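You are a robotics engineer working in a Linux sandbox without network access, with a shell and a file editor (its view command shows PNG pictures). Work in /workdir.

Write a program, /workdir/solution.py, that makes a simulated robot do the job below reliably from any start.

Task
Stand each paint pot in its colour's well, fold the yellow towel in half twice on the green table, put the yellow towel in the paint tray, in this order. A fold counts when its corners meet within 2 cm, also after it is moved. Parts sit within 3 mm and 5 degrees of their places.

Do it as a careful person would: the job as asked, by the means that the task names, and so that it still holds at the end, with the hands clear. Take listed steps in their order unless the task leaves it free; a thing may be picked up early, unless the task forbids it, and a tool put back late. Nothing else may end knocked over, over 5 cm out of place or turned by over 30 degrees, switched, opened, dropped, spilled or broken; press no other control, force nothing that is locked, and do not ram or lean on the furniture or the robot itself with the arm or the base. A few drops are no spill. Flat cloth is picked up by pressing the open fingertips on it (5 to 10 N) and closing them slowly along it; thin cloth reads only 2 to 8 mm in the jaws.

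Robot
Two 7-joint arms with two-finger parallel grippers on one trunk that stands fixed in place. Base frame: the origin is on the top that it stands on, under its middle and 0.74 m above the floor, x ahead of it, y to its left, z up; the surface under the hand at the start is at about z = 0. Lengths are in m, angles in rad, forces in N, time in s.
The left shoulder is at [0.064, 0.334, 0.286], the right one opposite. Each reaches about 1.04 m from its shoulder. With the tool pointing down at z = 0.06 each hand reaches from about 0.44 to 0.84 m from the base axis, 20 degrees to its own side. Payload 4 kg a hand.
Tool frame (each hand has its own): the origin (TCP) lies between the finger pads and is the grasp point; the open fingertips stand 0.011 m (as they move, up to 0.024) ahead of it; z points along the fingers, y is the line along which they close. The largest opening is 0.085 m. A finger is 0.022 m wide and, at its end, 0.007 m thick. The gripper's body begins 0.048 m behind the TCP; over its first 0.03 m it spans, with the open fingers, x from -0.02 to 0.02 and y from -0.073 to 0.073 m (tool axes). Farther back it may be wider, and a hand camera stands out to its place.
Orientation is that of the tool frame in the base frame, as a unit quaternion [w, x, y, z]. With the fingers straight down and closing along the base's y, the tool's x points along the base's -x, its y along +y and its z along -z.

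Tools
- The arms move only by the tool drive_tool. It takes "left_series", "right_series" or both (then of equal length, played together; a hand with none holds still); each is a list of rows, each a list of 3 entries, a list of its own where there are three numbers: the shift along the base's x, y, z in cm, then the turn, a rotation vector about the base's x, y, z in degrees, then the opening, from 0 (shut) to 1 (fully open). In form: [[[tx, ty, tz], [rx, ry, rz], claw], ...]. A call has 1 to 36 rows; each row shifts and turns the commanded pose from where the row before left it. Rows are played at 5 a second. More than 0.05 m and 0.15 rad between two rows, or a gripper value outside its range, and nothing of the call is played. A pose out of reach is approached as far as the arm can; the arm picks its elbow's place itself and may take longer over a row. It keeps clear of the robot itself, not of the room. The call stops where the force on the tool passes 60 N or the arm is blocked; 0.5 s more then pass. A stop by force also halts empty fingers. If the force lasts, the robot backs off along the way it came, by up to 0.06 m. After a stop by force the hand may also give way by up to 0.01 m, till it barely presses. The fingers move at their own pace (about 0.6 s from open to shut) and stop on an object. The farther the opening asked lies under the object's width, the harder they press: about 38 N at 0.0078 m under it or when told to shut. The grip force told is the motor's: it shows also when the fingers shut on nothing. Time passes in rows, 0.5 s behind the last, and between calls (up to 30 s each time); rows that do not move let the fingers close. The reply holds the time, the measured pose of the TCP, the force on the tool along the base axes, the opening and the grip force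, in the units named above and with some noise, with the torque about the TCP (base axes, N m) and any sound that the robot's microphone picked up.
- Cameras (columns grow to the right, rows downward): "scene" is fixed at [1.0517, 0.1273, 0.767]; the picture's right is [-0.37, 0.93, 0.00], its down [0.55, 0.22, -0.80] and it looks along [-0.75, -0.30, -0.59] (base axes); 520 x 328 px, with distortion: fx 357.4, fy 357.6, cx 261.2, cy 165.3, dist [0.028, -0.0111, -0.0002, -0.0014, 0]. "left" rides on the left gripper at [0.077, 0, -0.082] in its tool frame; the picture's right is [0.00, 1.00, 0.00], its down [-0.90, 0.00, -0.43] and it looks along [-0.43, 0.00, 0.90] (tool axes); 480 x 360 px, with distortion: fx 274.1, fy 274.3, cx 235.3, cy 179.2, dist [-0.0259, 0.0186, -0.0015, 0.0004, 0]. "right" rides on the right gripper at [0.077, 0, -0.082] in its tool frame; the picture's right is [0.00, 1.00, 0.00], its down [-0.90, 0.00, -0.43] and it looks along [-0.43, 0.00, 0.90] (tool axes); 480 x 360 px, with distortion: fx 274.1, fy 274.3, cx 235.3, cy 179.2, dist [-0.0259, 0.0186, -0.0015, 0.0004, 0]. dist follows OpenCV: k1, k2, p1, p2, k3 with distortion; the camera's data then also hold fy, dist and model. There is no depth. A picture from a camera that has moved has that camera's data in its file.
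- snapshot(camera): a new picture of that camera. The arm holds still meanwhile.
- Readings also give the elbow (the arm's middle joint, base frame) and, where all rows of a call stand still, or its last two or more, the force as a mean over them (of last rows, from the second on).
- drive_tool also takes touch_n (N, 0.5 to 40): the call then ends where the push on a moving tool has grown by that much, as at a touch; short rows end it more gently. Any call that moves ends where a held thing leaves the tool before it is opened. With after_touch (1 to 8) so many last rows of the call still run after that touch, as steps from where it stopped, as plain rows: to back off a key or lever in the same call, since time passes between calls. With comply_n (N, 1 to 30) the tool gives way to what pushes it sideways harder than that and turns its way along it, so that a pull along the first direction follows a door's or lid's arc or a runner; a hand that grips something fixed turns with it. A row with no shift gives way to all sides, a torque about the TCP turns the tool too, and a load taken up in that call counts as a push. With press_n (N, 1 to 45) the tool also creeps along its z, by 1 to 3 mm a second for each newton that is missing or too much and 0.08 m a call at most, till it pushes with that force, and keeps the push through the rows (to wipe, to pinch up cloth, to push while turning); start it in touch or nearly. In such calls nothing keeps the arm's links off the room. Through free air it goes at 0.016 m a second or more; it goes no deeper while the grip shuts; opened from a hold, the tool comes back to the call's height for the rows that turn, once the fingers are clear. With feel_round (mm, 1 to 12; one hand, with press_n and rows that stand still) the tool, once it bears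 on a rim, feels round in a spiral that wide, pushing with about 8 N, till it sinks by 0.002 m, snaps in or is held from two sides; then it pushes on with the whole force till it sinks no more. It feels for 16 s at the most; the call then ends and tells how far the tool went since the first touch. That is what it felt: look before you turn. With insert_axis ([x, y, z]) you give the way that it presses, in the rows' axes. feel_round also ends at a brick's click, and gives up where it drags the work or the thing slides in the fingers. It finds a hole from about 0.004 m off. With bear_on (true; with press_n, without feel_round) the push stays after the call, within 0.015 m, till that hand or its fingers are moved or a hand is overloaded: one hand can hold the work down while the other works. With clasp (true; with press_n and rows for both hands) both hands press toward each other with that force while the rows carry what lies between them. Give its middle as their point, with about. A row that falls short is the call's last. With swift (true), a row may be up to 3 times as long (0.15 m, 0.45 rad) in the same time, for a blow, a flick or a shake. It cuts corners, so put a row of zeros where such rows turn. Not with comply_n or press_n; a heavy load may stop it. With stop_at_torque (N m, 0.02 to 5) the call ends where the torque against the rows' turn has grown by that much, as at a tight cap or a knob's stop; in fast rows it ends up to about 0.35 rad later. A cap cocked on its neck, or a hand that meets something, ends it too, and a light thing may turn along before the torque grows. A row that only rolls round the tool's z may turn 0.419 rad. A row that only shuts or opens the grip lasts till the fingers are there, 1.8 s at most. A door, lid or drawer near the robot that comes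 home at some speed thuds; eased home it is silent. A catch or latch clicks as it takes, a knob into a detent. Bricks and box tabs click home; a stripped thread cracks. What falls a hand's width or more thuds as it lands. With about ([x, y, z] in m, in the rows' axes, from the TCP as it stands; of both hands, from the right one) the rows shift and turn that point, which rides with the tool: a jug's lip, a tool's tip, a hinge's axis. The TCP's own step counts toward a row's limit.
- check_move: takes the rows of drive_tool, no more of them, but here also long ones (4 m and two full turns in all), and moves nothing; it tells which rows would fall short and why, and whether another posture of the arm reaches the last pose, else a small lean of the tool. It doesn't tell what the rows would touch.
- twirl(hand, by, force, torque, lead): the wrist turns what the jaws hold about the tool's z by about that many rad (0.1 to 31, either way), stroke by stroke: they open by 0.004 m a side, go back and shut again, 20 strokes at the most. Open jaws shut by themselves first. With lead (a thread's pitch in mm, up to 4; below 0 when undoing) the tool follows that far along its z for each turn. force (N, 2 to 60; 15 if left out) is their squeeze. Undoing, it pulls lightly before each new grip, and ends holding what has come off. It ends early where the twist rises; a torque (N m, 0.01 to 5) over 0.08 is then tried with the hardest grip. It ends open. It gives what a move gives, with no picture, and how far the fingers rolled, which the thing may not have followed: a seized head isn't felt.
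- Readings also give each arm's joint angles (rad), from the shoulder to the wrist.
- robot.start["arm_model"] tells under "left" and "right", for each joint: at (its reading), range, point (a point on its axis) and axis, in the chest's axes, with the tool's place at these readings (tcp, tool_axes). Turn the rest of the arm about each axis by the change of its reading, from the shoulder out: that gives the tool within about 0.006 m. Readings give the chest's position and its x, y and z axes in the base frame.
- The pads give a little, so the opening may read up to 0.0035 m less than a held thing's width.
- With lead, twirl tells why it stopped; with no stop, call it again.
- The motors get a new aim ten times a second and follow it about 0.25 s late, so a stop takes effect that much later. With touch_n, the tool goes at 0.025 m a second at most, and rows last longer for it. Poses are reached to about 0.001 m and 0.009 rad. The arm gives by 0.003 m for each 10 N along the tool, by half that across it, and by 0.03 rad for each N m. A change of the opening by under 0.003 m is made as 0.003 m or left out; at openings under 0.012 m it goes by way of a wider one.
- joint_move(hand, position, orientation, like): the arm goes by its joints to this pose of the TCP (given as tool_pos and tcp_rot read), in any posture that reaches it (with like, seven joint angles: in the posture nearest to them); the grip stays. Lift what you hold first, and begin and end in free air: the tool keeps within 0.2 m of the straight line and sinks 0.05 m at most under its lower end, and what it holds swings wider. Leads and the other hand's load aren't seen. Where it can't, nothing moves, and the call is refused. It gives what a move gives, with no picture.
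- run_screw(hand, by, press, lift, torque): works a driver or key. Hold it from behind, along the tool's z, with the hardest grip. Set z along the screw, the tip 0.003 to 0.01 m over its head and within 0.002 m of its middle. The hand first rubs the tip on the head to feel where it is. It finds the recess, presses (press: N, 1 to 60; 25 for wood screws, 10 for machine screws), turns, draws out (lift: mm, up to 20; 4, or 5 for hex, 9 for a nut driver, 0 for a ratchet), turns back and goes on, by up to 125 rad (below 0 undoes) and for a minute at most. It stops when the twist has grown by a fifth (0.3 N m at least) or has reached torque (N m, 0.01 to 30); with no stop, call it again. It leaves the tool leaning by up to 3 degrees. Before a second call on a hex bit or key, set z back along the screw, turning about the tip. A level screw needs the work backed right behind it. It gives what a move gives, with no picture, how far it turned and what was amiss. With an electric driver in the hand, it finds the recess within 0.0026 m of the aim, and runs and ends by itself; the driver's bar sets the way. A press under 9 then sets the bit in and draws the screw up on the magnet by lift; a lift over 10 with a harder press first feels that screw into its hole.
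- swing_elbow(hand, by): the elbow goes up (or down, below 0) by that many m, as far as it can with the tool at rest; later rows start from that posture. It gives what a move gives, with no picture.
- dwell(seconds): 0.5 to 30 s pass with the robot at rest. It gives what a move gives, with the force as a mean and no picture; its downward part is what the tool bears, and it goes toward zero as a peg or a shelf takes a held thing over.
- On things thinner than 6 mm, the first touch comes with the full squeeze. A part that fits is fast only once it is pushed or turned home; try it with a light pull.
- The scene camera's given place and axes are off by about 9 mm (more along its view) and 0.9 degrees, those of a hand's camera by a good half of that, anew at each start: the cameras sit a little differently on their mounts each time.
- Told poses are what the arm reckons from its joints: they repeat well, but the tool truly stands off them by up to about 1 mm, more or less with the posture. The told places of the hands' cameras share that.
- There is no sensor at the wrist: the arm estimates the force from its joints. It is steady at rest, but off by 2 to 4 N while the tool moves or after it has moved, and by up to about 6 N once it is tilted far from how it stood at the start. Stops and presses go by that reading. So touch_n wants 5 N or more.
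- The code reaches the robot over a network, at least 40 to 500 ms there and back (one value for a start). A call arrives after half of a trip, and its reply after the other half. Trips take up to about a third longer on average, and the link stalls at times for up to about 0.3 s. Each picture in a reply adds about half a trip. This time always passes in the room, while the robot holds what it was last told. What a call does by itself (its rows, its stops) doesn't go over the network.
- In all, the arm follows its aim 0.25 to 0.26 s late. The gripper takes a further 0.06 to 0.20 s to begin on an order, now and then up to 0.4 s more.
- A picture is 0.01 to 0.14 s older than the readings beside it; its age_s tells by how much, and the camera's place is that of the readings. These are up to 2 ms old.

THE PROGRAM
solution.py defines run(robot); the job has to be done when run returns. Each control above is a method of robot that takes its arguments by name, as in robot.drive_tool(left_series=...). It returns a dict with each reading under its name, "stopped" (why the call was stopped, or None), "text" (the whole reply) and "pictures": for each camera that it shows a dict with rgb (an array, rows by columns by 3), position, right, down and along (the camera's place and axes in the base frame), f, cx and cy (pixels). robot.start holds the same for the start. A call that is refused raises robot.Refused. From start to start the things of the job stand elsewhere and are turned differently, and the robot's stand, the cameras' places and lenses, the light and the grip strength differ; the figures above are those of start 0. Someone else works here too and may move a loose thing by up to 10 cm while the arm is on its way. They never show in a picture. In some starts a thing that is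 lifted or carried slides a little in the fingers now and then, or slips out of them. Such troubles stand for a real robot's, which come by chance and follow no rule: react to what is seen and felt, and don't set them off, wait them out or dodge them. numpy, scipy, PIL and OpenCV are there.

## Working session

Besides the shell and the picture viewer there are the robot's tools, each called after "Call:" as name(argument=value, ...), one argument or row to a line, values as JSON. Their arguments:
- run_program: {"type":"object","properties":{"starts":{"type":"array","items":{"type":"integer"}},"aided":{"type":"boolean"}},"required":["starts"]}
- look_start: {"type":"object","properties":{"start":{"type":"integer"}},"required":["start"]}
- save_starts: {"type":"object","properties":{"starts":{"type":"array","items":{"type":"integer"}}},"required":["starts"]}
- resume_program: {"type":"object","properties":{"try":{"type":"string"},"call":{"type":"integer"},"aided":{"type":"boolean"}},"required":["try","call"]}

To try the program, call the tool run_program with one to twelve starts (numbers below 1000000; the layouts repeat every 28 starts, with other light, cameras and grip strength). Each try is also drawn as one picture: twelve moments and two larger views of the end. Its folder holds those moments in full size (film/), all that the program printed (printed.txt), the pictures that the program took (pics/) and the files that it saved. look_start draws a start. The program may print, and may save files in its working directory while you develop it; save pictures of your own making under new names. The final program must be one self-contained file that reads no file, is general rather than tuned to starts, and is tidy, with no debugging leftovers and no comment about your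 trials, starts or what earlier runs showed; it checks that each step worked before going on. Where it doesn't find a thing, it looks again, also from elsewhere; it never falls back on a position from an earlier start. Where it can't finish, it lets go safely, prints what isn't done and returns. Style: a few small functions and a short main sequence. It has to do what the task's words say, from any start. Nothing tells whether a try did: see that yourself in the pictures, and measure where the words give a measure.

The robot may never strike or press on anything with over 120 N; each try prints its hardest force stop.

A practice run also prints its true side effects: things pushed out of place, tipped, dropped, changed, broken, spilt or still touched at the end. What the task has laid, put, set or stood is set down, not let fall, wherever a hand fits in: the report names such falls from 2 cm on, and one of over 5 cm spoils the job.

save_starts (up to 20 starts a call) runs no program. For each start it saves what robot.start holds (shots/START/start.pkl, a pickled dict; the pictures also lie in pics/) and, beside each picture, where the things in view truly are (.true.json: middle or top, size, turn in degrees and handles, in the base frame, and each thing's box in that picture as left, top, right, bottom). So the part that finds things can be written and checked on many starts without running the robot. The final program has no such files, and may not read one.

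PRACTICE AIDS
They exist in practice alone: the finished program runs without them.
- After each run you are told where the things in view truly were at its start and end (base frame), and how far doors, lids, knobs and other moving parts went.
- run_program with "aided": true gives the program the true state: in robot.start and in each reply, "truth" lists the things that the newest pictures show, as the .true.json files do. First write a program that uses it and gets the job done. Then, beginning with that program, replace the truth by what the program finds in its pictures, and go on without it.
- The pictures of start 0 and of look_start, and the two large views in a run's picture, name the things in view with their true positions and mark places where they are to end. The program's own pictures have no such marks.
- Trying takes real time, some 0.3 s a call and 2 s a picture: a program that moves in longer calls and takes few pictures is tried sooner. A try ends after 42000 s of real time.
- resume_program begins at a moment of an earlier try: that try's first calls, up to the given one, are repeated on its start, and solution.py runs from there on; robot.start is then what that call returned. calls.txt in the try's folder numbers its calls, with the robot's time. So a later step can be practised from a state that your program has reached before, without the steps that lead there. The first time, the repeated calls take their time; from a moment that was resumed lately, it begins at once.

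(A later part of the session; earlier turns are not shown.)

Call:
run_program(
  starts=[1,9,15,5,3,24,6,8,12,19,14,18],
  aided=true,
)

```text
start 1: the program ran to its end; ended at 1854 s after 760 calls; force stops 0; side effects: paint pot red on the floor; picture: runs/016_start1/film.png
truly, at the start (base frame, m): yellow paint pot middle [0.449, -0.435, 0.024], turned -30.0 degrees; orange paint pot middle [0.24, -0.523, 0.024], turned 116.0 degrees; red paint pot middle [0.236, -0.662, 0.024], turned 3.0 degrees; pink paint pot middle [0.328, -0.601, 0.024], turned 136.0 degrees; purple paint pot middle [0.445, -0.72, 0.024], turned -179.0 degrees; blue paint pot middle [0.256, -0.385, 0.024], turned 142.0 degrees; teal paint pot middle [0.12, -0.574, 0.024], turned -56.0 degrees; green paint pot middle [0.351, -0.737, 0.024], turned 108.0 degrees; black paint pot middle [0.165, -0.727, 0.024], turned -89.0 degrees; yellow towel middle [0.243, -0.219, 0.021], its own corners [[0.277, -0.342, 0.001], [0.295, -0.209, 0.001], [0.166, -0.125, 0.001], [0.218, -0.331, 0.001]], 26% lying open; paint tray top [0.286, 0.135, 0.005], turned 90.0 degrees; folded orange shirt middle [0.279, -1.07, 0.031], turned 91.0 degrees; folded orange shirt middle [0.276, -1.074, 0.01], turned 89.0 degrees; paint tray middle [0.286, 0.11, 0.013], turned 90.0 degrees
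truly, at the end (base frame, m): 
1 of the pots could not be stood in their wells

start 9: the program ran to its end; ended at 2140 s after 579 calls; force stops 0; side effects: none; picture: runs/016_start9/film.png
truly, at the start (base frame, m): yellow paint pot middle [0.381, -0.569, 0.024], turned 129.0 degrees; orange paint pot middle [0.265, -0.616, 0.024], turned -10.0 degrees; red paint pot middle [0.264, -0.401, 0.024], turned 143.0 degrees; pink paint pot middle [0.137, -0.543, 0.024], turned 122.0 degrees; purple paint pot middle [0.381, -0.733, 0.024], turned -64.0 degrees; blue paint pot middle [0.153, -0.705, 0.024], turned 39.0 degrees; teal paint pot middle [0.364, -0.637, 0.024], turned 113.0 degrees; green paint pot middle [0.148, -0.432, 0.024], turned 10.0 degrees; black paint pot middle [0.027, -0.553, 0.024], turned 95.0 degrees; yellow towel middle [0.204, -0.199, 0.022], its own corners [[0.194, -0.337, 0.001], [0.252, -0.198, 0.001], [0.155, -0.095, 0.001], [0.127, -0.241, 0.001]], 22% lying open; paint tray top [0.286, 0.135, 0.005], turned 90.0 degrees; paint tray middle [0.286, 0.11, 0.013], turned 90.0 degrees
truly, at the end (base frame, m): 
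1 of the pots could not be stood in their wells

start 15: the program ran to its end; ended at 671 s after 295 calls; force stops 0; side effects: none; picture: runs/016_start15/film.png
truly, at the start (base frame, m): yellow paint pot middle [0.317, -0.434, 0.024], turned 69.0 degrees; orange paint pot middle [0.144, -0.506, 0.024], turned 111.0 degrees; red paint pot middle [0.34, -0.521, 0.024], turned 62.0 degrees; pink paint pot middle [0.033, -0.429, 0.024], turned -97.0 degrees; purple paint pot middle [0.299, -0.651, 0.024], turned 166.0 degrees; blue paint pot middle [0.36, -0.582, 0.024], turned -98.0 degrees; teal paint pot middle [0.072, -0.574, 0.024], turned -1.0 degrees; green paint pot middle [0.194, -0.614, 0.024], turned 19.0 degrees; black paint pot middle [0.112, -0.651, 0.024], turned 96.0 degrees; yellow towel middle [0.251, -0.197, 0.02], its own corners [[0.212, -0.323, 0.001], [0.312, -0.217, 0.001], [0.255, -0.065, 0.001], [0.129, -0.248, 0.001]], 29% lying open; green table top [0.151, -0.2, 0.0], turned -90.0 degrees; paint tray top [0.286, 0.135, 0.005], turned 90.0 degrees; paint tray middle [0.286, 0.11, 0.013], turned 90.0 degrees; folded orange shirt middle [0.279, -1.07, 0.031], turned 91.0 degrees; folded orange shirt middle [0.276, -1.074, 0.01], turned 89.0 degrees
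truly, at the end (base frame, m): yellow paint pot middle [0.412, 0.03, 0.029], turned 81.0 degrees; orange paint pot middle [0.374, 0.031, 0.029], turned -173.0 degrees; red paint pot middle [0.336, 0.033, 0.029], turned 88.0 degrees; pink paint pot middle [0.298, 0.034, 0.029], turned 7.0 degrees; purple paint pot middle [0.259, 0.035, 0.029], turned -137.0 degrees; blue paint pot middle [0.222, 0.037, 0.029], turned -54.0 degrees; teal paint pot middle [0.184, 0.038, 0.029], turned 89.0 degrees; green paint pot middle [0.146, 0.038, 0.029], turned 24.0 degrees; black paint pot middle [0.108, 0.04, 0.029], turned 168.0 degrees; yellow towel middle [0.251, -0.197, 0.02], its own corners [[0.212, -0.323, 0.001], [0.312, -0.217, 0.001], [0.255, -0.065, 0.001], [0.129, -0.248, 0.001]], 29% lying open; green table top [0.151, -0.2, 0.0], turned -90.0 degrees; paint tray top [0.264, 0.161, 0.005], turned 88.0 degrees; paint tray middle [0.263, 0.136, 0.013], turned 88.0 degrees
done t=671

start 5: the program ran to its end; ended at 1469 s after 616 calls; force stops 0; side effects: none; picture: runs/016_start5/film.png
truly, at the start (base frame, m): yellow paint pot middle [0.369, -0.648, 0.024], turned 160.0 degrees; orange paint pot middle [0.358, -0.532, 0.024], turned 157.0 degrees; red paint pot middle [0.138, -0.622, 0.024], turned 101.0 degrees; pink paint pot middle [0.062, -0.524, 0.024], turned -138.0 degrees; purple paint pot middle [0.449, -0.59, 0.024], turned -146.0 degrees; blue paint pot middle [0.231, -0.624, 0.024], turned 47.0 degrees; teal paint pot middle [0.256, -0.389, 0.024], turned -82.0 degrees; green paint pot middle [0.241, -0.55, 0.024], turned 96.0 degrees; black paint pot middle [0.371, -0.439, 0.024], turned -137.0 degrees; yellow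 towel middle [0.283, -0.225, 0.023], its own corners [[0.27, -0.358, 0.001], [0.337, -0.225, 0.001], [0.255, -0.1, 0.001], [0.178, -0.272, 0.001]], 24% lying open; green table top [0.151, -0.2, 0.0], turned -90.0 degrees; paint tray top [0.286, 0.135, 0.005], turned 90.0 degrees; paint tray middle [0.286, 0.11, 0.013], turned 90.0 degrees
truly, at the end (base frame, m): yellow paint pot middle [0.426, 0.026, 0.029], turned -155.0 degrees; orange paint pot middle [0.387, 0.027, 0.029], turned 178.0 degrees; red paint pot middle [0.349, 0.028, 0.029], turned 176.0 degrees; pink paint pot middle [0.311, 0.029, 0.029], turned -32.0 degrees; purple paint pot middle [0.274, 0.03, 0.029], turned -119.0 degrees; blue paint pot middle [0.236, 0.032, 0.029], turned 106.0 degrees; teal paint pot middle [0.197, 0.032, 0.029], turned 170.0 degrees; green paint pot middle [0.159, 0.034, 0.029], turned 140.0 degrees; black paint pot middle [0.122, 0.034, 0.029], turned -120.0 degrees; yellow towel middle [0.279, -0.212, 0.019], its own corners [[0.271, -0.359, 0.001], [0.338, -0.225, 0.001], [0.251, -0.09, 0.001], [0.142, -0.237, 0.001]], 28% lying open; green table top [0.151, -0.2, 0.0], turned -90.0 degrees; paint tray top [0.277, 0.156, 0.005], turned 88.0 degrees; paint tray middle [0.277, 0.131, 0.013], turned 88.0 degrees
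done t=1469

start 3: the program ran to its end; ended at 2857 s after 923 calls; force stops 0; side effects: paint pot yellow on the floor; picture: runs/016_start3/film.png
truly, at the start (base frame, m): yellow paint pot middle [0.438, -0.488, 0.024], turned -142.0 degrees; orange paint pot middle [0.264, -0.609, 0.024], turned -32.0 degrees; red paint pot middle [0.352, -0.596, 0.024], turned 91.0 degrees; pink paint pot middle [0.087, -0.505, 0.024], turned 115.0 degrees; purple paint pot middle [0.424, -0.589, 0.024], turned 55.0 degrees; blue paint pot middle [0.184, -0.558, 0.024], turned 179.0 degrees; teal paint pot middle [0.219, -0.426, 0.024], turned -169.0 degrees; green paint pot middle [0.335, -0.402, 0.024], turned 161.0 degrees; black paint pot middle [0.062, -0.598, 0.024], turned -78.0 degrees; yellow towel middle [0.228, -0.175, 0.022], its own corners [[0.235, -0.297, 0.001], [0.276, -0.164, 0.001], [0.188, -0.057, 0.001], [0.143, -0.253, 0.001]], 25% lying open; green table top [0.151, -0.2, 0.0], turned -90.0 degrees; paint tray top [0.286, 0.135, 0.005], turned 90.0 degrees; paint tray middle [0.286, 0.11, 0.013], turned 90.0 degrees; folded orange shirt middle [0.279, -1.07, 0.031], turned 91.0 degrees; folded orange shirt middle [0.276, -1.074, 0.01], turned 89.0 degrees
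truly, at the end (base frame, m): yellow paint pot middle [0.55, -0.325, -0.723], turned -111.0 degrees; orange paint pot middle [0.409, 0.009, 0.029], turned 28.0 degrees; red paint pot middle [0.371, 0.009, 0.029], turned 134.0 degrees; pink paint pot middle [0.333, 0.008, 0.029], turned -170.0 degrees; purple paint pot middle [0.295, 0.009, 0.029], turned 82.0 degrees; blue paint pot middle [0.257, 0.009, 0.029], turned -80.0 degrees; teal paint pot middle [0.218, 0.009, 0.029], turned -139.0 degrees; green paint pot middle [0.18, 0.009, 0.029], turned 177.0 degrees; black paint pot middle [0.142, 0.008, 0.029], turned 9.0 degrees; yellow towel middle [0.228, -0.175, 0.022], its own corners [[0.235, -0.297, 0.001], [0.276, -0.164, 0.001], [0.188, -0.052, 0.001], [0.143, -0.253, 0.001]], 25% lying open; green table top [0.151, -0.2, 0.0], turned -90.0 degrees; paint tray top [0.294, 0.134, 0.005], turned 90.0 degrees; paint tray middle [0.295, 0.109, 0.013], turned 90.0 degrees
1 of the pots could not be stood in their wells

start 24: the program ran to its end; ended at 3670 s after 1304 calls; force stops 0; side effects: none; picture: runs/016_start24/film.png
truly, at the start (base frame, m): yellow paint pot middle [0.082, -0.035, 0.024], turned -12.0 degrees; orange paint pot middle [0.159, -0.208, 0.024], turned 170.0 degrees; red paint pot middle [0.17, -0.108, 0.024], turned -161.0 degrees; pink paint pot middle [0.107, -0.136, 0.024], turned 37.0 degrees; purple paint pot middle [0.331, -0.345, 0.024], turned -150.0 degrees; blue paint pot middle [0.017, -0.126, 0.024], turned -130.0 degrees; teal paint pot middle [0.35, -0.235, 0.024], turned -105.0 degrees; green paint pot middle [0.141, -0.303, 0.024], turned -115.0 degrees; black paint pot middle [0.254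, -0.042, 0.024], turned 83.0 degrees; yellow towel middle [0.215, 0.22, 0.021], its own corners [[0.182, 0.098, 0.001], [0.265, 0.205, 0.001], [0.209, 0.343, 0.001], [0.174, 0.138, 0.003]], 24% lying open; green table top [0.151, 0.2, 0.0], turned -90.0 degrees; paint tray top [0.286, 0.535, 0.005], turned 90.0 degrees; paint tray middle [0.286, 0.51, 0.013], turned 90.0 degrees
truly, at the end (base frame, m): yellow paint pot middle [0.459, 0.411, 0.029], turned 29.0 degrees; orange paint pot middle [0.421, 0.411, 0.029], turned -131.0 degrees; red paint pot middle [0.383, 0.412, 0.029], turned -82.0 degrees; pink paint pot middle [0.346, 0.413, 0.029], turned 128.0 degrees; purple paint pot middle [0.308, 0.414, 0.029], turned -28.0 degrees; blue paint pot middle [0.27, 0.414, 0.029], turned -54.0 degrees; teal paint pot middle [0.232, 0.414, 0.029], turned 43.0 degrees; green paint pot middle [0.193, 0.415, 0.029], turned -119.0 degrees; black paint pot middle [0.155, 0.416, 0.029], turned 168.0 degrees; yellow towel middle [0.215, 0.22, 0.021], its own corners [[0.182, 0.098, 0.001], [0.265, 0.205, 0.001], [0.209, 0.343, 0.001], [0.174, 0.138, 0.003]], 24% lying open; green table top [0.151, 0.2, 0.0], turned -90.0 degrees; paint tray top [0.31, 0.539, 0.005], turned 89.0 degrees; paint tray middle [0.309, 0.514, 0.013], turned 89.0 degrees
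2 of the pots could not be stood in their wells

start 6: the program ran to its end; ended at 2163 s after 858 calls; force stops 0; side effects: none; picture: runs/016_start6/film.png
truly, at the start (base frame, m): yellow paint pot middle [0.006, -0.095, 0.024], turned 22.0 degrees; orange paint pot middle [0.113, 0.059, 0.024], turned -44.0 degrees; red paint pot middle [0.169, -0.231, 0.024], turned -82.0 degrees; pink paint pot middle [-0.054, -0.223, 0.024], turned 137.0 degrees; purple paint pot middle [0.092, -0.13, 0.024], turned 157.0 degrees; blue paint pot middle [0.293, -0.108, 0.024], turned 161.0 degrees; teal paint pot middle [0.236, -0.163, 0.024], turned -87.0 degrees; green paint pot middle [-0.077, -0.066, 0.024], turned 126.0 degrees; black paint pot middle [0.178, -0.316, 0.024], turned 90.0 degrees; yellow towel middle [0.351, 0.049, 0.022], its own corners [[0.23, 0.019, 0.001], [0.368, 0.0, 0.001], [0.448, 0.126, 0.001], [0.26, 0.1, 0.001]], 24% lying open; green table top [0.248, 0.176, 0.0], turned -135.0 degrees; paint tray top [0.58, 0.318, 0.005], turned 45.0 degrees; paint tray middle [0.563, 0.3, 0.013], turned 45.0 degrees
truly, at the end (base frame, m): yellow paint pot middle [0.663, 0.063, 0.029], turned 73.0 degrees; orange paint pot middle [0.634, 0.088, 0.029], turned -26.0 degrees; red paint pot middle [0.605, 0.112, 0.029], turned -68.0 degrees; pink paint pot middle [0.577, 0.137, 0.029], turned -123.0 degrees; purple paint pot middle [0.547, 0.162, 0.029], turned -177.0 degrees; blue paint pot middle [0.519, 0.187, 0.029], turned -178.0 degrees; teal paint pot middle [0.491, 0.212, 0.029], turned 78.0 degrees; green paint pot middle [0.461, 0.237, 0.029], turned 149.0 degrees; black paint pot middle [0.433, 0.262, 0.029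], turned 64.0 degrees; yellow towel middle [0.355, 0.053, 0.018], its own corners [[0.229, 0.016, 0.001], [0.368, 0.0, 0.001], [0.454, 0.133, 0.001], [0.262, 0.103, 0.001]], 27% lying open; paint tray top [0.631, 0.257, 0.005], turned 49.0 degrees; paint tray middle [0.614, 0.238, 0.013], turned 49.0 degrees
done t=2163

start 8: the program ran to its end; ended at 552 s after 240 calls; force stops 0; side effects: none; picture: runs/016_start8/film.png
truly, at the start (base frame, m): yellow paint pot middle [0.36, -0.145, 0.024], turned 75.0 degrees; orange paint pot middle [0.361, -0.069, 0.024], turned -74.0 degrees; red paint pot middle [0.278, -0.28, 0.024], turned -17.0 degrees; pink paint pot middle [0.067, -0.169, 0.024], turned 170.0 degrees; purple paint pot middle [0.117, -0.235, 0.024], turned 124.0 degrees; blue paint pot middle [0.427, -0.254, 0.024], turned 131.0 degrees; teal paint pot middle [0.395, 0.039, 0.024], turned 90.0 degrees; green paint pot middle [0.103, -0.003, 0.024], turned -114.0 degrees; black paint pot middle [0.33, 0.014, 0.024], turned -32.0 degrees; yellow towel middle [0.325, 0.135, 0.023], its own corners [[0.292, 0.024, 0.001], [0.373, 0.123, 0.001], [0.312, 0.259, 0.001], [0.202, 0.066, 0.001]], 26% lying open; green table top [0.151, 0.2, 0.0], turned -90.0 degrees; paint tray top [0.286, 0.535, 0.005], turned 90.0 degrees; paint tray middle [0.286, 0.51, 0.013], turned 90.0 degrees
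truly, at the end (base frame, m): yellow paint pot middle [0.447, 0.421, 0.029], turned 136.0 degrees; orange paint pot middle [0.409, 0.421, 0.029], turned -13.0 degrees; red paint pot middle [0.371, 0.42, 0.029], turned 58.0 degrees; pink paint pot middle [0.333, 0.42, 0.029], turned -160.0 degrees; purple paint pot middle [0.294, 0.419, 0.029], turned 111.0 degrees; blue paint pot middle [0.256, 0.418, 0.029], turned -81.0 degrees; teal paint pot middle [0.219, 0.418, 0.029], turned 134.0 degrees; green paint pot middle [0.181, 0.418, 0.029], turned -55.0 degrees; black paint pot middle [0.143, 0.417, 0.029], turned 28.0 degrees; yellow towel middle [0.325, 0.134, 0.022], its own corners [[0.299, 0.021, 0.001], [0.373, 0.123, 0.001], [0.312, 0.259, 0.001], [0.2, 0.066, 0.001]], 26% lying open; green table top [0.151, 0.2, 0.0], turned -90.0 degrees; paint tray top [0.293, 0.545, 0.005], turned 91.0 degrees; paint tray middle [0.293, 0.52, 0.013], turned 91.0 degrees; folded orange shirt middle [0.279, -0.67, 0.031], turned 91.0 degrees; folded orange shirt middle [0.276, -0.674, 0.01], turned 89.0 degrees
done t=552

start 12: the program ran to its end; ended at 567 s after 256 calls; force stops 0; side effects: none; picture: runs/016_start12/film.png
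truly, at the start (base frame, m): yellow paint pot middle [0.132, 0.147, 0.024], turned -177.0 degrees; orange paint pot middle [-0.151, -0.059, 0.024], turned -40.0 degrees; red paint pot middle [0.081, -0.134, 0.024], turned -30.0 degrees; pink paint pot middle [-0.014, 0.159, 0.024], turned 13.0 degrees; purple paint pot middle [0.169, -0.135, 0.024], turned -24.0 degrees; blue paint pot middle [0.046, 0.208, 0.024], turned 103.0 degrees; teal paint pot middle [0.117, -0.064, 0.024], turned 70.0 degrees; green paint pot middle [0.37, -0.029, 0.024], turned 44.0 degrees; black paint pot middle [0.128, -0.207, 0.024], turned 159.0 degrees; yellow towel middle [0.276, 0.181, 0.019], its own corners [[0.232, 0.052, 0.001], [0.322, 0.146, 0.001], [0.285, 0.294, 0.002], [0.181, 0.122, 0.001]], 28% lying open; green table top [0.248, 0.247, 0.0], turned -135.0 degrees; paint tray top [0.58, 0.388, 0.005], turned 45.0 degrees; paint tray middle [0.563, 0.371, 0.013], turned 45.0 degrees
truly, at the end (base frame, m): yellow paint pot middle [0.605, 0.197, 0.029], turned -178.0 degrees; orange paint pot middle [0.577, 0.224, 0.029], turned 110.0 degrees; red paint pot middle [0.55, 0.25, 0.029], turned 20.0 degrees; pink paint pot middle [0.524, 0.276, 0.029], turned 118.0 degrees; purple paint pot middle [0.496, 0.303, 0.029], turned 7.0 degrees; blue paint pot middle [0.468, 0.329, 0.029], turned 133.0 degrees; teal paint pot middle [0.442, 0.356, 0.029], turned 6.0 degrees; green paint pot middle [0.414, 0.383, 0.029], turned 45.0 degrees; black paint pot middle [0.388, 0.409, 0.029], turned 162.0 degrees; yellow towel middle [0.276, 0.181, 0.019], its own corners [[0.232, 0.052, 0.001], [0.322, 0.146, 0.001], [0.285, 0.294, 0.002], [0.181, 0.122, 0.001]], 28% lying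 open; green table top [0.248, 0.247, 0.0], turned -135.0 degrees; paint tray top [0.584, 0.393, 0.005], turned 46.0 degrees; paint tray middle [0.567, 0.375, 0.013], turned 46.0 degrees
done t=567

start 19: the program ran to its end; ended at 2012 s after 778 calls; force stops 0; side effects: none; picture: runs/016_start19/film.png
truly, at the start (base frame, m): yellow paint pot middle [0.453, -0.144, 0.024], turned -116.0 degrees; orange paint pot middle [0.375, -0.148, 0.024], turned 51.0 degrees; red paint pot middle [0.347, -0.06, 0.024], turned -58.0 degrees; pink paint pot middle [-0.065, -0.101, 0.024], turned -117.0 degrees; purple paint pot middle [0.199, -0.165, 0.024], turned -111.0 degrees; blue paint pot middle [0.209, 0.024, 0.024], turned 144.0 degrees; teal paint pot middle [0.004, -0.113, 0.024], turned -127.0 degrees; green paint pot middle [0.074, 0.061, 0.024], turned -36.0 degrees; black paint pot middle [0.423, -0.028, 0.024], turned 50.0 degrees; yellow towel middle [0.236, 0.218, 0.022], its own corners [[0.21, 0.091, 0.001], [0.293, 0.215, 0.001], [0.219, 0.333, 0.001], [0.148, 0.165, 0.005]], 23% lying open; paint tray top [0.286, 0.535, 0.005], turned 90.0 degrees; paint tray middle [0.286, 0.51, 0.013], turned 90.0 degrees
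truly, at the end (base frame, m): yellow paint pot middle [0.469, 0.405, 0.029], turned -67.0 degrees; orange paint pot middle [0.43, 0.407, 0.029], turned -80.0 degrees; red paint pot middle [0.392, 0.408, 0.029], turned 3.0 degrees; pink paint pot middle [0.354, 0.41, 0.029], turned -90.0 degrees; purple paint pot middle [0.316, 0.41, 0.029], turned -38.0 degrees; blue paint pot middle [0.278, 0.412, 0.029], turned -158.0 degrees; teal paint pot middle [0.24, 0.413, 0.029], turned -100.0 degrees; green paint pot middle [0.203, 0.415, 0.029], turned -53.0 degrees; black paint pot middle [0.164, 0.416, 0.029], turned 47.0 degrees; yellow towel middle [0.236, 0.22, 0.021], its own corners [[0.21, 0.091, 0.001], [0.293, 0.215, 0.001], [0.217, 0.339, 0.001], [0.149, 0.165, 0.005]], 24% lying open; green table top [0.151, 0.2, 0.0], turned -90.0 degrees; paint tray top [0.321, 0.537, 0.005], turned 88.0 degrees; folded orange shirt middle [0.279, -0.67, 0.031], turned 91.0 degrees; folded orange shirt middle [0.276, -0.674, 0.01], turned 89.0 degrees; paint tray middle [0.32, 0.512, 0.013], turned 88.0 degrees
1 of the pots could not be stood in their wells

start 14: the program ran to its end; ended at 2342 s after 947 calls; force stops 0; side effects: none; picture: runs/016_start14/film.png
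truly, at the start (base frame, m): yellow paint pot middle [0.452, -0.594, 0.024], turned 26.0 degrees; orange paint pot middle [0.186, -0.423, 0.024], turned 129.0 degrees; red paint pot middle [0.444, -0.397, 0.024], turned 144.0 degrees; pink paint pot middle [0.119, -0.554, 0.024], turned 94.0 degrees; purple paint pot middle [0.19, -0.734, 0.024], turned -39.0 degrees; blue paint pot middle [0.341, -0.729, 0.024], turned -56.0 degrees; teal paint pot middle [0.242, -0.523, 0.024], turned -67.0 degrees; green paint pot middle [0.187, -0.584, 0.024], turned 85.0 degrees; black paint pot middle [0.455, -0.467, 0.024], turned 151.0 degrees; yellow towel middle [0.306, -0.305, 0.024], its own corners [[0.279, -0.43, 0.001], [0.346, -0.306, 0.001], [0.277, -0.188, 0.001], [0.213, -0.348, 0.001]], 21% lying open; green table top [0.151, -0.2, 0.0], turned -90.0 degrees; paint tray top [0.286, 0.135, 0.005], turned 90.0 degrees; paint tray middle [0.286, 0.11, 0.013], turned 90.0 degrees; folded orange shirt middle [0.279, -1.07, 0.031], turned 91.0 degrees; folded orange shirt middle [0.276, -1.074, 0.01], turned 89.0 degrees
truly, at the end (base frame, m): yellow paint pot middle [0.467, 0.008, 0.029], turned 61.0 degrees; orange paint pot middle [0.429, 0.01, 0.029], turned -120.0 degrees; red paint pot middle [0.39, 0.011, 0.029], turned 97.0 degrees; pink paint pot middle [0.352, 0.012, 0.029], turned 169.0 degrees; purple paint pot middle [0.314, 0.014, 0.029], turned 34.0 degrees; blue paint pot middle [0.276, 0.016, 0.029], turned 4.0 degrees; teal paint pot middle [0.238, 0.017, 0.029], turned -23.0 degrees; green paint pot middle [0.2, 0.019, 0.029], turned 143.0 degrees; black paint pot middle [0.163, 0.02, 0.029], turned -173.0 degrees; yellow towel middle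 [0.306, -0.305, 0.024], its own corners [[0.279, -0.43, 0.001], [0.346, -0.306, 0.001], [0.276, -0.188, 0.001], [0.214, -0.35, 0.001]], 22% lying open; green table top [0.151, -0.2, 0.0], turned -90.0 degrees; paint tray top [0.32, 0.14, 0.005], turned 88.0 degrees
1 of the pots could not be stood in their wells

start 18: the program ran to its end; ended at 1795 s after 624 calls; force stops 0; side effects: none; picture: runs/016_start18/film.png
truly, at the start (base frame, m): yellow paint pot middle [0.463, 0.013, 0.024], turned 107.0 degrees; orange paint pot middle [0.333, -0.206, 0.024], turned -74.0 degrees; red paint pot middle [0.351, -0.323, 0.024], turned -22.0 degrees; pink paint pot middle [0.312, -0.002, 0.024], turned -76.0 degrees; purple paint pot middle [0.415, -0.155, 0.024], turned -97.0 degrees; blue paint pot middle [0.218, -0.249, 0.024], turned -122.0 degrees; teal paint pot middle [0.236, -0.137, 0.024], turned -5.0 degrees; green paint pot middle [0.094, 0.056, 0.024], turned -47.0 degrees; black paint pot middle [0.134, -0.056, 0.024], turned -104.0 degrees; yellow towel middle [0.307, 0.124, 0.023], its own corners [[0.267, 0.007, 0.001], [0.355, 0.106, 0.001], [0.307, 0.251, 0.001], [0.201, 0.105, 0.001]], 25% lying open; green table top [0.151, 0.2, 0.0], turned -90.0 degrees; paint tray top [0.286, 0.535, 0.005], turned 90.0 degrees; paint tray middle [0.286, 0.51, 0.013], turned 90.0 degrees
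truly, at the end (base frame, m): yellow paint pot middle [0.428, 0.407, 0.029], turned 151.0 degrees; orange paint pot middle [0.39, 0.408, 0.029], turned -14.0 degrees; red paint pot middle [0.352, 0.409, 0.029], turned -66.0 degrees; pink paint pot middle [0.314, 0.409, 0.029], turned -20.0 degrees; purple paint pot middle [0.276, 0.411, 0.029], turned -39.0 degrees; blue paint pot middle [0.238, 0.411, 0.029], turned -44.0 degrees; teal paint pot middle [0.2, 0.412, 0.029], turned 58.0 degrees; green paint pot middle [0.162, 0.413, 0.029], turned -62.0 degrees; black paint pot middle [0.108, -0.134, 0.016], turned 53.0 degrees; yellow towel middle [0.308, 0.13, 0.02], its own corners [[0.267, 0.007, 0.001], [0.355, 0.106, 0.001], [0.308, 0.265, 0.001], [0.201, 0.105, 0.001]], 27% lying open; green table top [0.151, 0.2, 0.0], turned -90.0 degrees; paint tray top [0.279, 0.536, 0.005], turned 89.0 degrees; folded orange shirt middle [0.279, -0.67, 0.031], turned 91.0 degrees; folded orange shirt middle [0.276, -0.674, 0.01], turned 89.0 degrees
1 of the pots could not be stood in their wells
```

```bash
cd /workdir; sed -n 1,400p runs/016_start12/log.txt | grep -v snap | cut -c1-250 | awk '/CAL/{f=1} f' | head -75
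```

```text
CAL tray [  0.5623   0.371  -44.5434] table [  0.27     0.2553 -44.6489] front [ 0.2128 -0.2882] mounts [ 0.0032 -0.0006  0.0097 -0.0028  0.0055  0.0156] [-0.0042  0.0083  0.0092 -0.0106 -0.0039  0.0116] 
 [[-0.09000000357627869, -0.05000000074505806, -0.4000000059604645], [-0.550000011920929, 0.6000000238418579, 0.2199999988079071], [-0.9300000071525574, -0.05999999865889549, 0.36000001430511475], [-0.33000001311302185, -0.6000000238418579, 0.3300000
[25] t=93.0 r=309 R 6  [0.2319, 0.1605, 0.318] F [-0.5, 0.3, -0.6] gap 0.0852 q [1.2, 0.5, -0.1, 1.1, 0.1, 1.5, 2.7]  
NOTED [('green', np.float64(3.5)), ('blue', np.float64(1.2)), ('yellow', np.float64(0.7))]
SEARCH black None
[28] t=96.2 r=321 R 6  [0.0176, 0.113, 0.2333] F [0.0, -0.6, -0.4] gap 0.0852 q [1.4, 0.6, -0.2, 1.3, -0.2, 1.5, 2.4]  
NOTED [('teal', np.float64(5.5)), ('blue', np.float64(3.7)), ('pink', np.float64(3.0)), ('red', np.float64(4.6)), ('yellow', np.float64(5.5))]
[30] t=100.5 r=336 R 9  [0.1388, -0.1972, 0.2444] F [-0.5, 0.3, -0.8] gap 0.0852 q [0.9, -0.2, 0.1, 2.3, -0.1, 1.2, 2.4]  
NOTED [('black', np.float64(1.4)), ('green', np.float64(7.8)), ('teal', np.float64(2.0)), ('purple', np.float64(2.6)), ('red', np.float64(1.1))]
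PLAN black (np.float64(1.9), 'left', array([  0.127,  -0.206,   0.052, 135.   ,   0.   ,   0.   ]), array([  0.385,   0.405,   0.057, 135.457,   0.   ,   0.   ]), array([0., 0., 1.]))
[32] t=108.3 r=355 R 33  [0.1987, -0.6283, 0.2811] F [1.4, 0.3, -0.3] gap 0.0852 q [-0.4, 0.1, 0.8, 1.9, -0.1, 1.2, 0.1]  
[34] t=117.5 r=377 L 28  [0.127, -0.2058, 0.1146] F [0.5, 1.2, -0.4] gap 0.0532 q [1.1, 0.8, -0.6, 1.4, 0.5, 1.0, -1.0]  
NOTED [('purple', np.float64(2.9)), ('red', np.float64(2.7))]
CONFIRM black True [ 0.1277 -0.208   0.0235] [0. 0. 1.] true [ 0.128 -0.207  0.024  0.   ]
[36] t=118.9 r=383 L 2  [0.1279, -0.208, 0.0818] F [0.3, 0.9, -1.1] gap 0.0532 q [1.2, 0.9, -0.5, 1.4, 0.5, 1.0, -1.0]  
[37] t=120.7 r=388 L 6 {'touch_n': 10} [0.1278, -0.2083, 0.0517] F [0.2, -1.4, -1.0] gap 0.0532 q [1.2, 0.9, -0.5, 1.5, 0.5, 0.9, -1.0]  
[38] t=122.3 r=394 L 1  [0.1279, -0.2083, 0.0527] F [0.0, -1.2, -1.7] gap 0.0332 q [1.2, 0.9, -0.5, 1.5, 0.5, 0.9, -1.0]  
[39] t=127.5 r=417 L 23  [0.4234, 0.4436, 0.119] F [0.4, 0.6, -0.6] gap 0.0332 q [-0.8, 0.5, -0.7, 2.0, 0.5, 0.8, 0.6]  
HELD [-0.0004  0.      0.0292] [ 0.0031  0.     -1.    ] -> [0.0001 0.001  0.0006] [ 0.1947 -0.      0.0197]
  edges 3 [  0.5617   0.3725 -44.8273] share 0.87 128
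TRAY True [  0.5617   0.3725 -44.8273]
[41] t=130.2 r=431 L 3  [0.3813, 0.412, 0.084] F [0.1, 0.9, -1.2] gap 0.0332 q [-1.0, 0.5, -0.7, 2.3, 0.4, 0.4, 0.7]  
[42] t=130.9 r=435 L 1  [0.3813, 0.412, 0.0839] F [0.2, 0.9, -1.4] gap 0.0332 q [-1.0, 0.5, -0.7, 2.3, 0.4, 0.4, 0.7]  
[43] t=132.2 r=440 L 6 {'touch_n': 6} [0.3812, 0.4119, 0.0764] F [-0.8, 1.1, -0.5] gap 0.0332 q [-0.9, 0.5, -0.7, 2.3, 0.5, 0.4, 0.7] stopped in row 4 (left hand): the force on the tool changed by as much as was asked; the commanded pose now li 
LOWER False [  0.3812   0.4118   0.0578 135.4566  11.4037   0.    ] [ 0.      0.0001  0.0186  0.0034 -0.0665 -0.1786]
[44] t=133.3 r=446 L 3  [0.4235, 0.4439, 0.1188] F [-0.8, 0.1, -2.3] gap 0.0332 q [-0.8, 0.5, -0.7, 2.0, 0.5, 0.8, 0.6]  
HELD [-0.0003  0.001   0.0298] [ 0.1977 -0.     -0.9803] -> [ 0.0031 -0.0002 -0.0019] [-0.051   0.     -0.0089]
  edges 3 [  0.5632   0.3726 -45.1375] share 0.87 128
TRAY True [  0.5632   0.3726 -45.1375]
[46] t=135.8 r=459 L 3  [0.3818, 0.4138, 0.0824] F [-0.4, 0.3, -0.6] gap 0.0332 q [-0.9, 0.5, -0.7, 2.2, 0.5, 0.4, 0.7]  
[47] t=136.5 r=463 L 1  [0.3815, 0.4137, 0.0822] F [-0.4, 0.2, -0.6] gap 0.0332 q [-0.9, 0.5, -0.7, 2.2, 0.5, 0.4, 0.6]  
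[48] t=138.1 r=471 L 6 {'touch_n': 6} [0.3815, 0.414, 0.0661] F [-0.7, -0.1, -0.8] gap 0.0332 q [-0.8, 0.6, -0.6, 2.3, 0.5, 0.4, 0.6] stopped in row 5 (left hand): the force on the tool changed by as much as was asked; the commanded pose now li 
LOWER False [  0.3817   0.4137   0.0558 135.4566   8.4343   0.    ] [-0.0002  0.0003  0.0103  0.091   0.0218 -0.2336]
[49] t=143.4 r=497 L 3 {'press_n': 8, 'feel_round': 3, 'insert_axis': [0, 0, -1]} [0.3847, 0.4109, 0.0585] F [-0.4, 0.2, -1.1] gap 0.0332 q [-0.8, 0.6, -0.6, 2.3, 0.5, 0.4, 0.6] stopped in row 3 (left hand): it sank and bears again, or is held from t
[50] t=144.3 r=501 L 1  [0.3847, 0.4109, 0.0585] F [-0.4, 0.2, -1.3] gap 0.0524 q [-0.8, 0.6, -0.6, 2.3, 0.5, 0.4, 0.6]  
[51] t=145.5 r=504 L 3  [0.3844, 0.4112, 0.1204] F [-0.5, 1.2, -0.9] gap 0.0524 q [-1.0, 0.4, -0.8, 2.2, 0.4, 0.6, 0.7]  
  edges 3 [  0.564    0.3719 -45.4975] share 0.82 116
TRAY True [  0.564    0.3719 -45.4975]
  seat score 0.52 [0.3885 0.4071 0.0285]
SEATED [0] True [0]
MOVED black True [0.387 0.408 0.029 0.   ] t=146
PLAN green (np.float64(1.5), 'left', array([  0.362,  -0.027,   0.052, 135.   ,   0.   ,   0.   ]), array([  0.413,   0.382,   0.057, 134.503,   0.   ,   0.   ]), array([0., 0., 1.]))
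[54] t=151.5 r=522 L 13  [0.3623, -0.027, 0.1143] F [0.6, 0.3, -1.1] gap 0.0524 q [0.8, 0.6, -0.1, 1.7, 0.1, 0.8, -0.1]  
NOTED [('green', np.float64(1.4))]
CONFIRM green True [ 0.3691 -0.0301  0.0235] [0. 0. 1.] true [ 0.37  -0.029  0.024  0.   ]
[56] t=153.0 r=528 L 2  [0.369, -0.03, 0.0819] F [-0.8, 0.7, -1.4] gap 0.0524 q [0.8, 0.7, -0.1, 1.7, 0.0, 0.8, -0.1]  
[57] t=154.7 r=532 L 6 {'touch_n': 10} [0.3685, -0.0302, 0.0515] F [-0.5, 0.5, -1.2] gap 0.0524 q [0.8, 0.7, -0.0, 1.7, 0.1, 0.7, -0.1]  
[58] t=156.4 r=538 L 1  [0.3688, -0.0305, 0.0528] F [-0.3, 1.6, 0.5] gap 0.0332 q [0.8, 0.7, -0.0, 1.7, 0.0, 0.7, -0.1]  
[59] t=159.5 r=550 L 13  [0.4527, 0.4211, 0.1182] F [-0.4, 0.9, -1.5] gap 0.0332 q [-0.3, 0.5, -0.1, 1.9, 0.0, 0.7, 1.0]  
HELD [-0.0001  0.      0.0293] [ 0.0018  0.     -1.    ] -> [-0.0008  0.0005  0.003 ] [-0.0055  0.      0.    ]
  edges 3 [  0.5649   0.3726 -45.3782] share 0.89 129
TRAY True [  0.5649   0.3726 -45.3782]
[61] t=162.1 r=562 L 3  [0.4154, 0.3811, 0.0879] F [0.5, 1.1, -0.8] gap 0.0332 q [-0.2, 0.5, -0.1, 2.1, 0.0, 0.6, 0.9]  
[62] t=162.8 r=565 L 1  [0.4162, 0.3824, 0.0868] F [0.7, 0.0, -0.5] gap 0.0332 q [-0.2, 0.5, -0.1, 2.1, 0.0, 0.6, 0.9]  
[63] t=164.1 r=570 L 6 {'touch_n': 6} [0.4155, 0.3823, 0.0782] F [0.5, -0.6, -0.3] gap 0.0332 q [-0.2, 0.5, -0.1, 2.1, 0.1, 0.5, 0.9] stopped in row 4 (left hand): the force on the tool changed by as much as was asked; the commanded pose now li 
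LOWER False [  0.4155   0.3819   0.0608 134.5025  -0.2068   0.    ] [ 0.      0.0004  0.0174  0.1076 -0.1102  0.1326]
[64] t=165.3 r=574 L 3  [0.4522, 0.4204, 0.1193] F [-0.2, 0.7, -0.7] gap 0.0332 q [-0.3, 0.5, -0.1, 1.9, 0.0, 0.7, 1.0]  
HELD [-0.0009  0.0005  0.0323] [-0.0036  0.     -1.    ] -> [-0.0003 -0.      0.0008] [-0.0007 -0.      0.    ]
  edges 3 [  0.5654   0.3722 -45.4421] share 0.89 129
TRAY True [  0.5654   0.3722 -45.4421]
[66] t=167.9 r=585 L 3  [0.4168, 0.3814, 0.0891] F [0.2, 0.1, -0.9] gap 0.0332 q [-0.2, 0.5, -0.1, 2.1, 0.1, 0.6, 0.9]  
[67] t=168.7 r=588 L 1  [0.4161, 0.382, 0.0878] F [0.2, -0.1, -0.8] gap 0.0332 q [-0.2, 0.5, -0.1, 2.1, 0.1, 0.6, 0.9]  
[68] t=170.4 r=595 L 6 {'touch_n': 6} [0.4158, 0.3805, 0.0578] F [0.1, 1.0, -1.0] gap 0.0332 q [-0.2, 0.5, -0.1, 2.1, 0.1, 0.5, 0.9]  
LOWER True [  0.4161   0.3814   0.0616 134.5025  -0.245   -0.    ] [-0.0003 -0.0009 -0.0038 -0.1475  0.0949 -0.0612]
[69] t=171.3 r=598 L 1  [0.4158, 0.3805, 0.0578] F [0.3, 0.7, -0.4] gap 0.0524 q [-0.2, 0.5, -0.1, 2.1, 0.1, 0.5, 0.9]  
[70] t=172.5 r=601 L 3  [0.4159, 0.3815, 0.1207] F [0.4, 0.9, -1.9] gap 0.0524 q [-0.2, 0.4, -0.1, 2.1, 0.1, 0.7, 0.9]  
  edges 3 [  0.5658   0.3713 -45.4901] share 0.87 114
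TRAY True [  0.5658   0.3713 -45.4901]
  seat score 0.47 [0.416  0.3794 0.0285]
SEATED [1] True [0, 1]
MOVED green True [0.416 0.381 0.029 0.   ] t=172
PLAN teal (np.float64(1.4), 'left', array([  0.115,  -0.063,   0.052, 105.   ,   0.   ,   0.   ]), array([  0.441,   0.355,   0.057, 134.51 ,   0.   ,   0.   ]), array([0., 0., 1.]))
[72] t=176.6 r=615 L 15  [0.1143, -0.0639, 0.1126] F [0.0, 1.0, -0.3] gap 0.0524 q [1.3, 0.5, -0.2, 1.9, 0.2, 0.7, -0.3]  
NOTED [('teal', np.float64(0.3)), ('purple', np.float64(2.7))]
CONFIRM teal True [ 0.1171 -0.0637  0.0235] [0. 0. 1.] true [ 0.117 -0.064  0.024  0.   ]
```

```bash
cd /workdir; for d in runs/016_*; do echo $d $(grep -c 'LOWER True' $d/log.txt) lowerT $(grep -c 'LOWER False' $d/log.txt) lowerF $(grep -c 'TRAY False' $d/log.txt) trayF $(grep -c 'SEATED.*False' $d/log.txt) seatF $(grep -c 'CONFIRM.*False' $d/log.txt) confF $(grep -c 'SEARCH' $d/log.txt) search $(grep -c 'PLAN.*None' $d/log.txt) planNone $(grep -c 'left the tool' $d/log.txt) slips $(grep -c '^CAL' $d/log.txt) cal $(tail -400 $d/log.txt | grep -o ' r=[0-9]*' | tail -1); done
```

```text
runs/016_start1 7 lowerT 28 lowerF 2 trayF 0 seatF 2 confF 16 search 0 planNone 0 slips 5 cal r=5850
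runs/016_start12 5 lowerT 14 lowerF 0 trayF 0 seatF 1 confF 4 search 0 planNone 0 slips 2 cal r=1952
runs/016_start14 8 lowerT 36 lowerF 0 trayF 1 seatF 1 confF 15 search 0 planNone 0 slips 7 cal r=7929
runs/016_start15 2 lowerT 20 lowerF 0 trayF 0 seatF 1 confF 6 search 0 planNone 0 slips 2 cal r=2221
runs/016_start18 26 lowerT 19 lowerF 1 trayF 0 seatF 5 confF 10 search 0 planNone 0 slips 4 cal r=6030
runs/016_start19 5 lowerT 24 lowerF 1 trayF 1 seatF 0 confF 12 search 0 planNone 0 slips 4 cal r=6438
runs/016_start24 20 lowerT 20 lowerF 4 trayF 2 seatF 7 confF 29 search 0 planNone 3 slips 5 cal r=11285
runs/016_start3 5 lowerT 18 lowerF 0 trayF 0 seatF 1 confF 15 search 0 planNone 0 slips 3 cal r=8873
runs/016_start5 8 lowerT 39 lowerF 0 trayF 0 seatF 1 confF 11 search 0 planNone 1 slips 7 cal r=4971
runs/016_start6 16 lowerT 46 lowerF 2 trayF 0 seatF 0 confF 14 search 0 planNone 2 slips 12 cal r=7375
runs/016_start8 7 lowerT 11 lowerF 0 trayF 0 seatF 0 confF 3 search 0 planNone 0 slips 2 cal r=1869
runs/016_start9 8 lowerT 17 lowerF 0 trayF 0 seatF 28 confF 33 search 0 planNone 0 slips 4 cal r=7034
```

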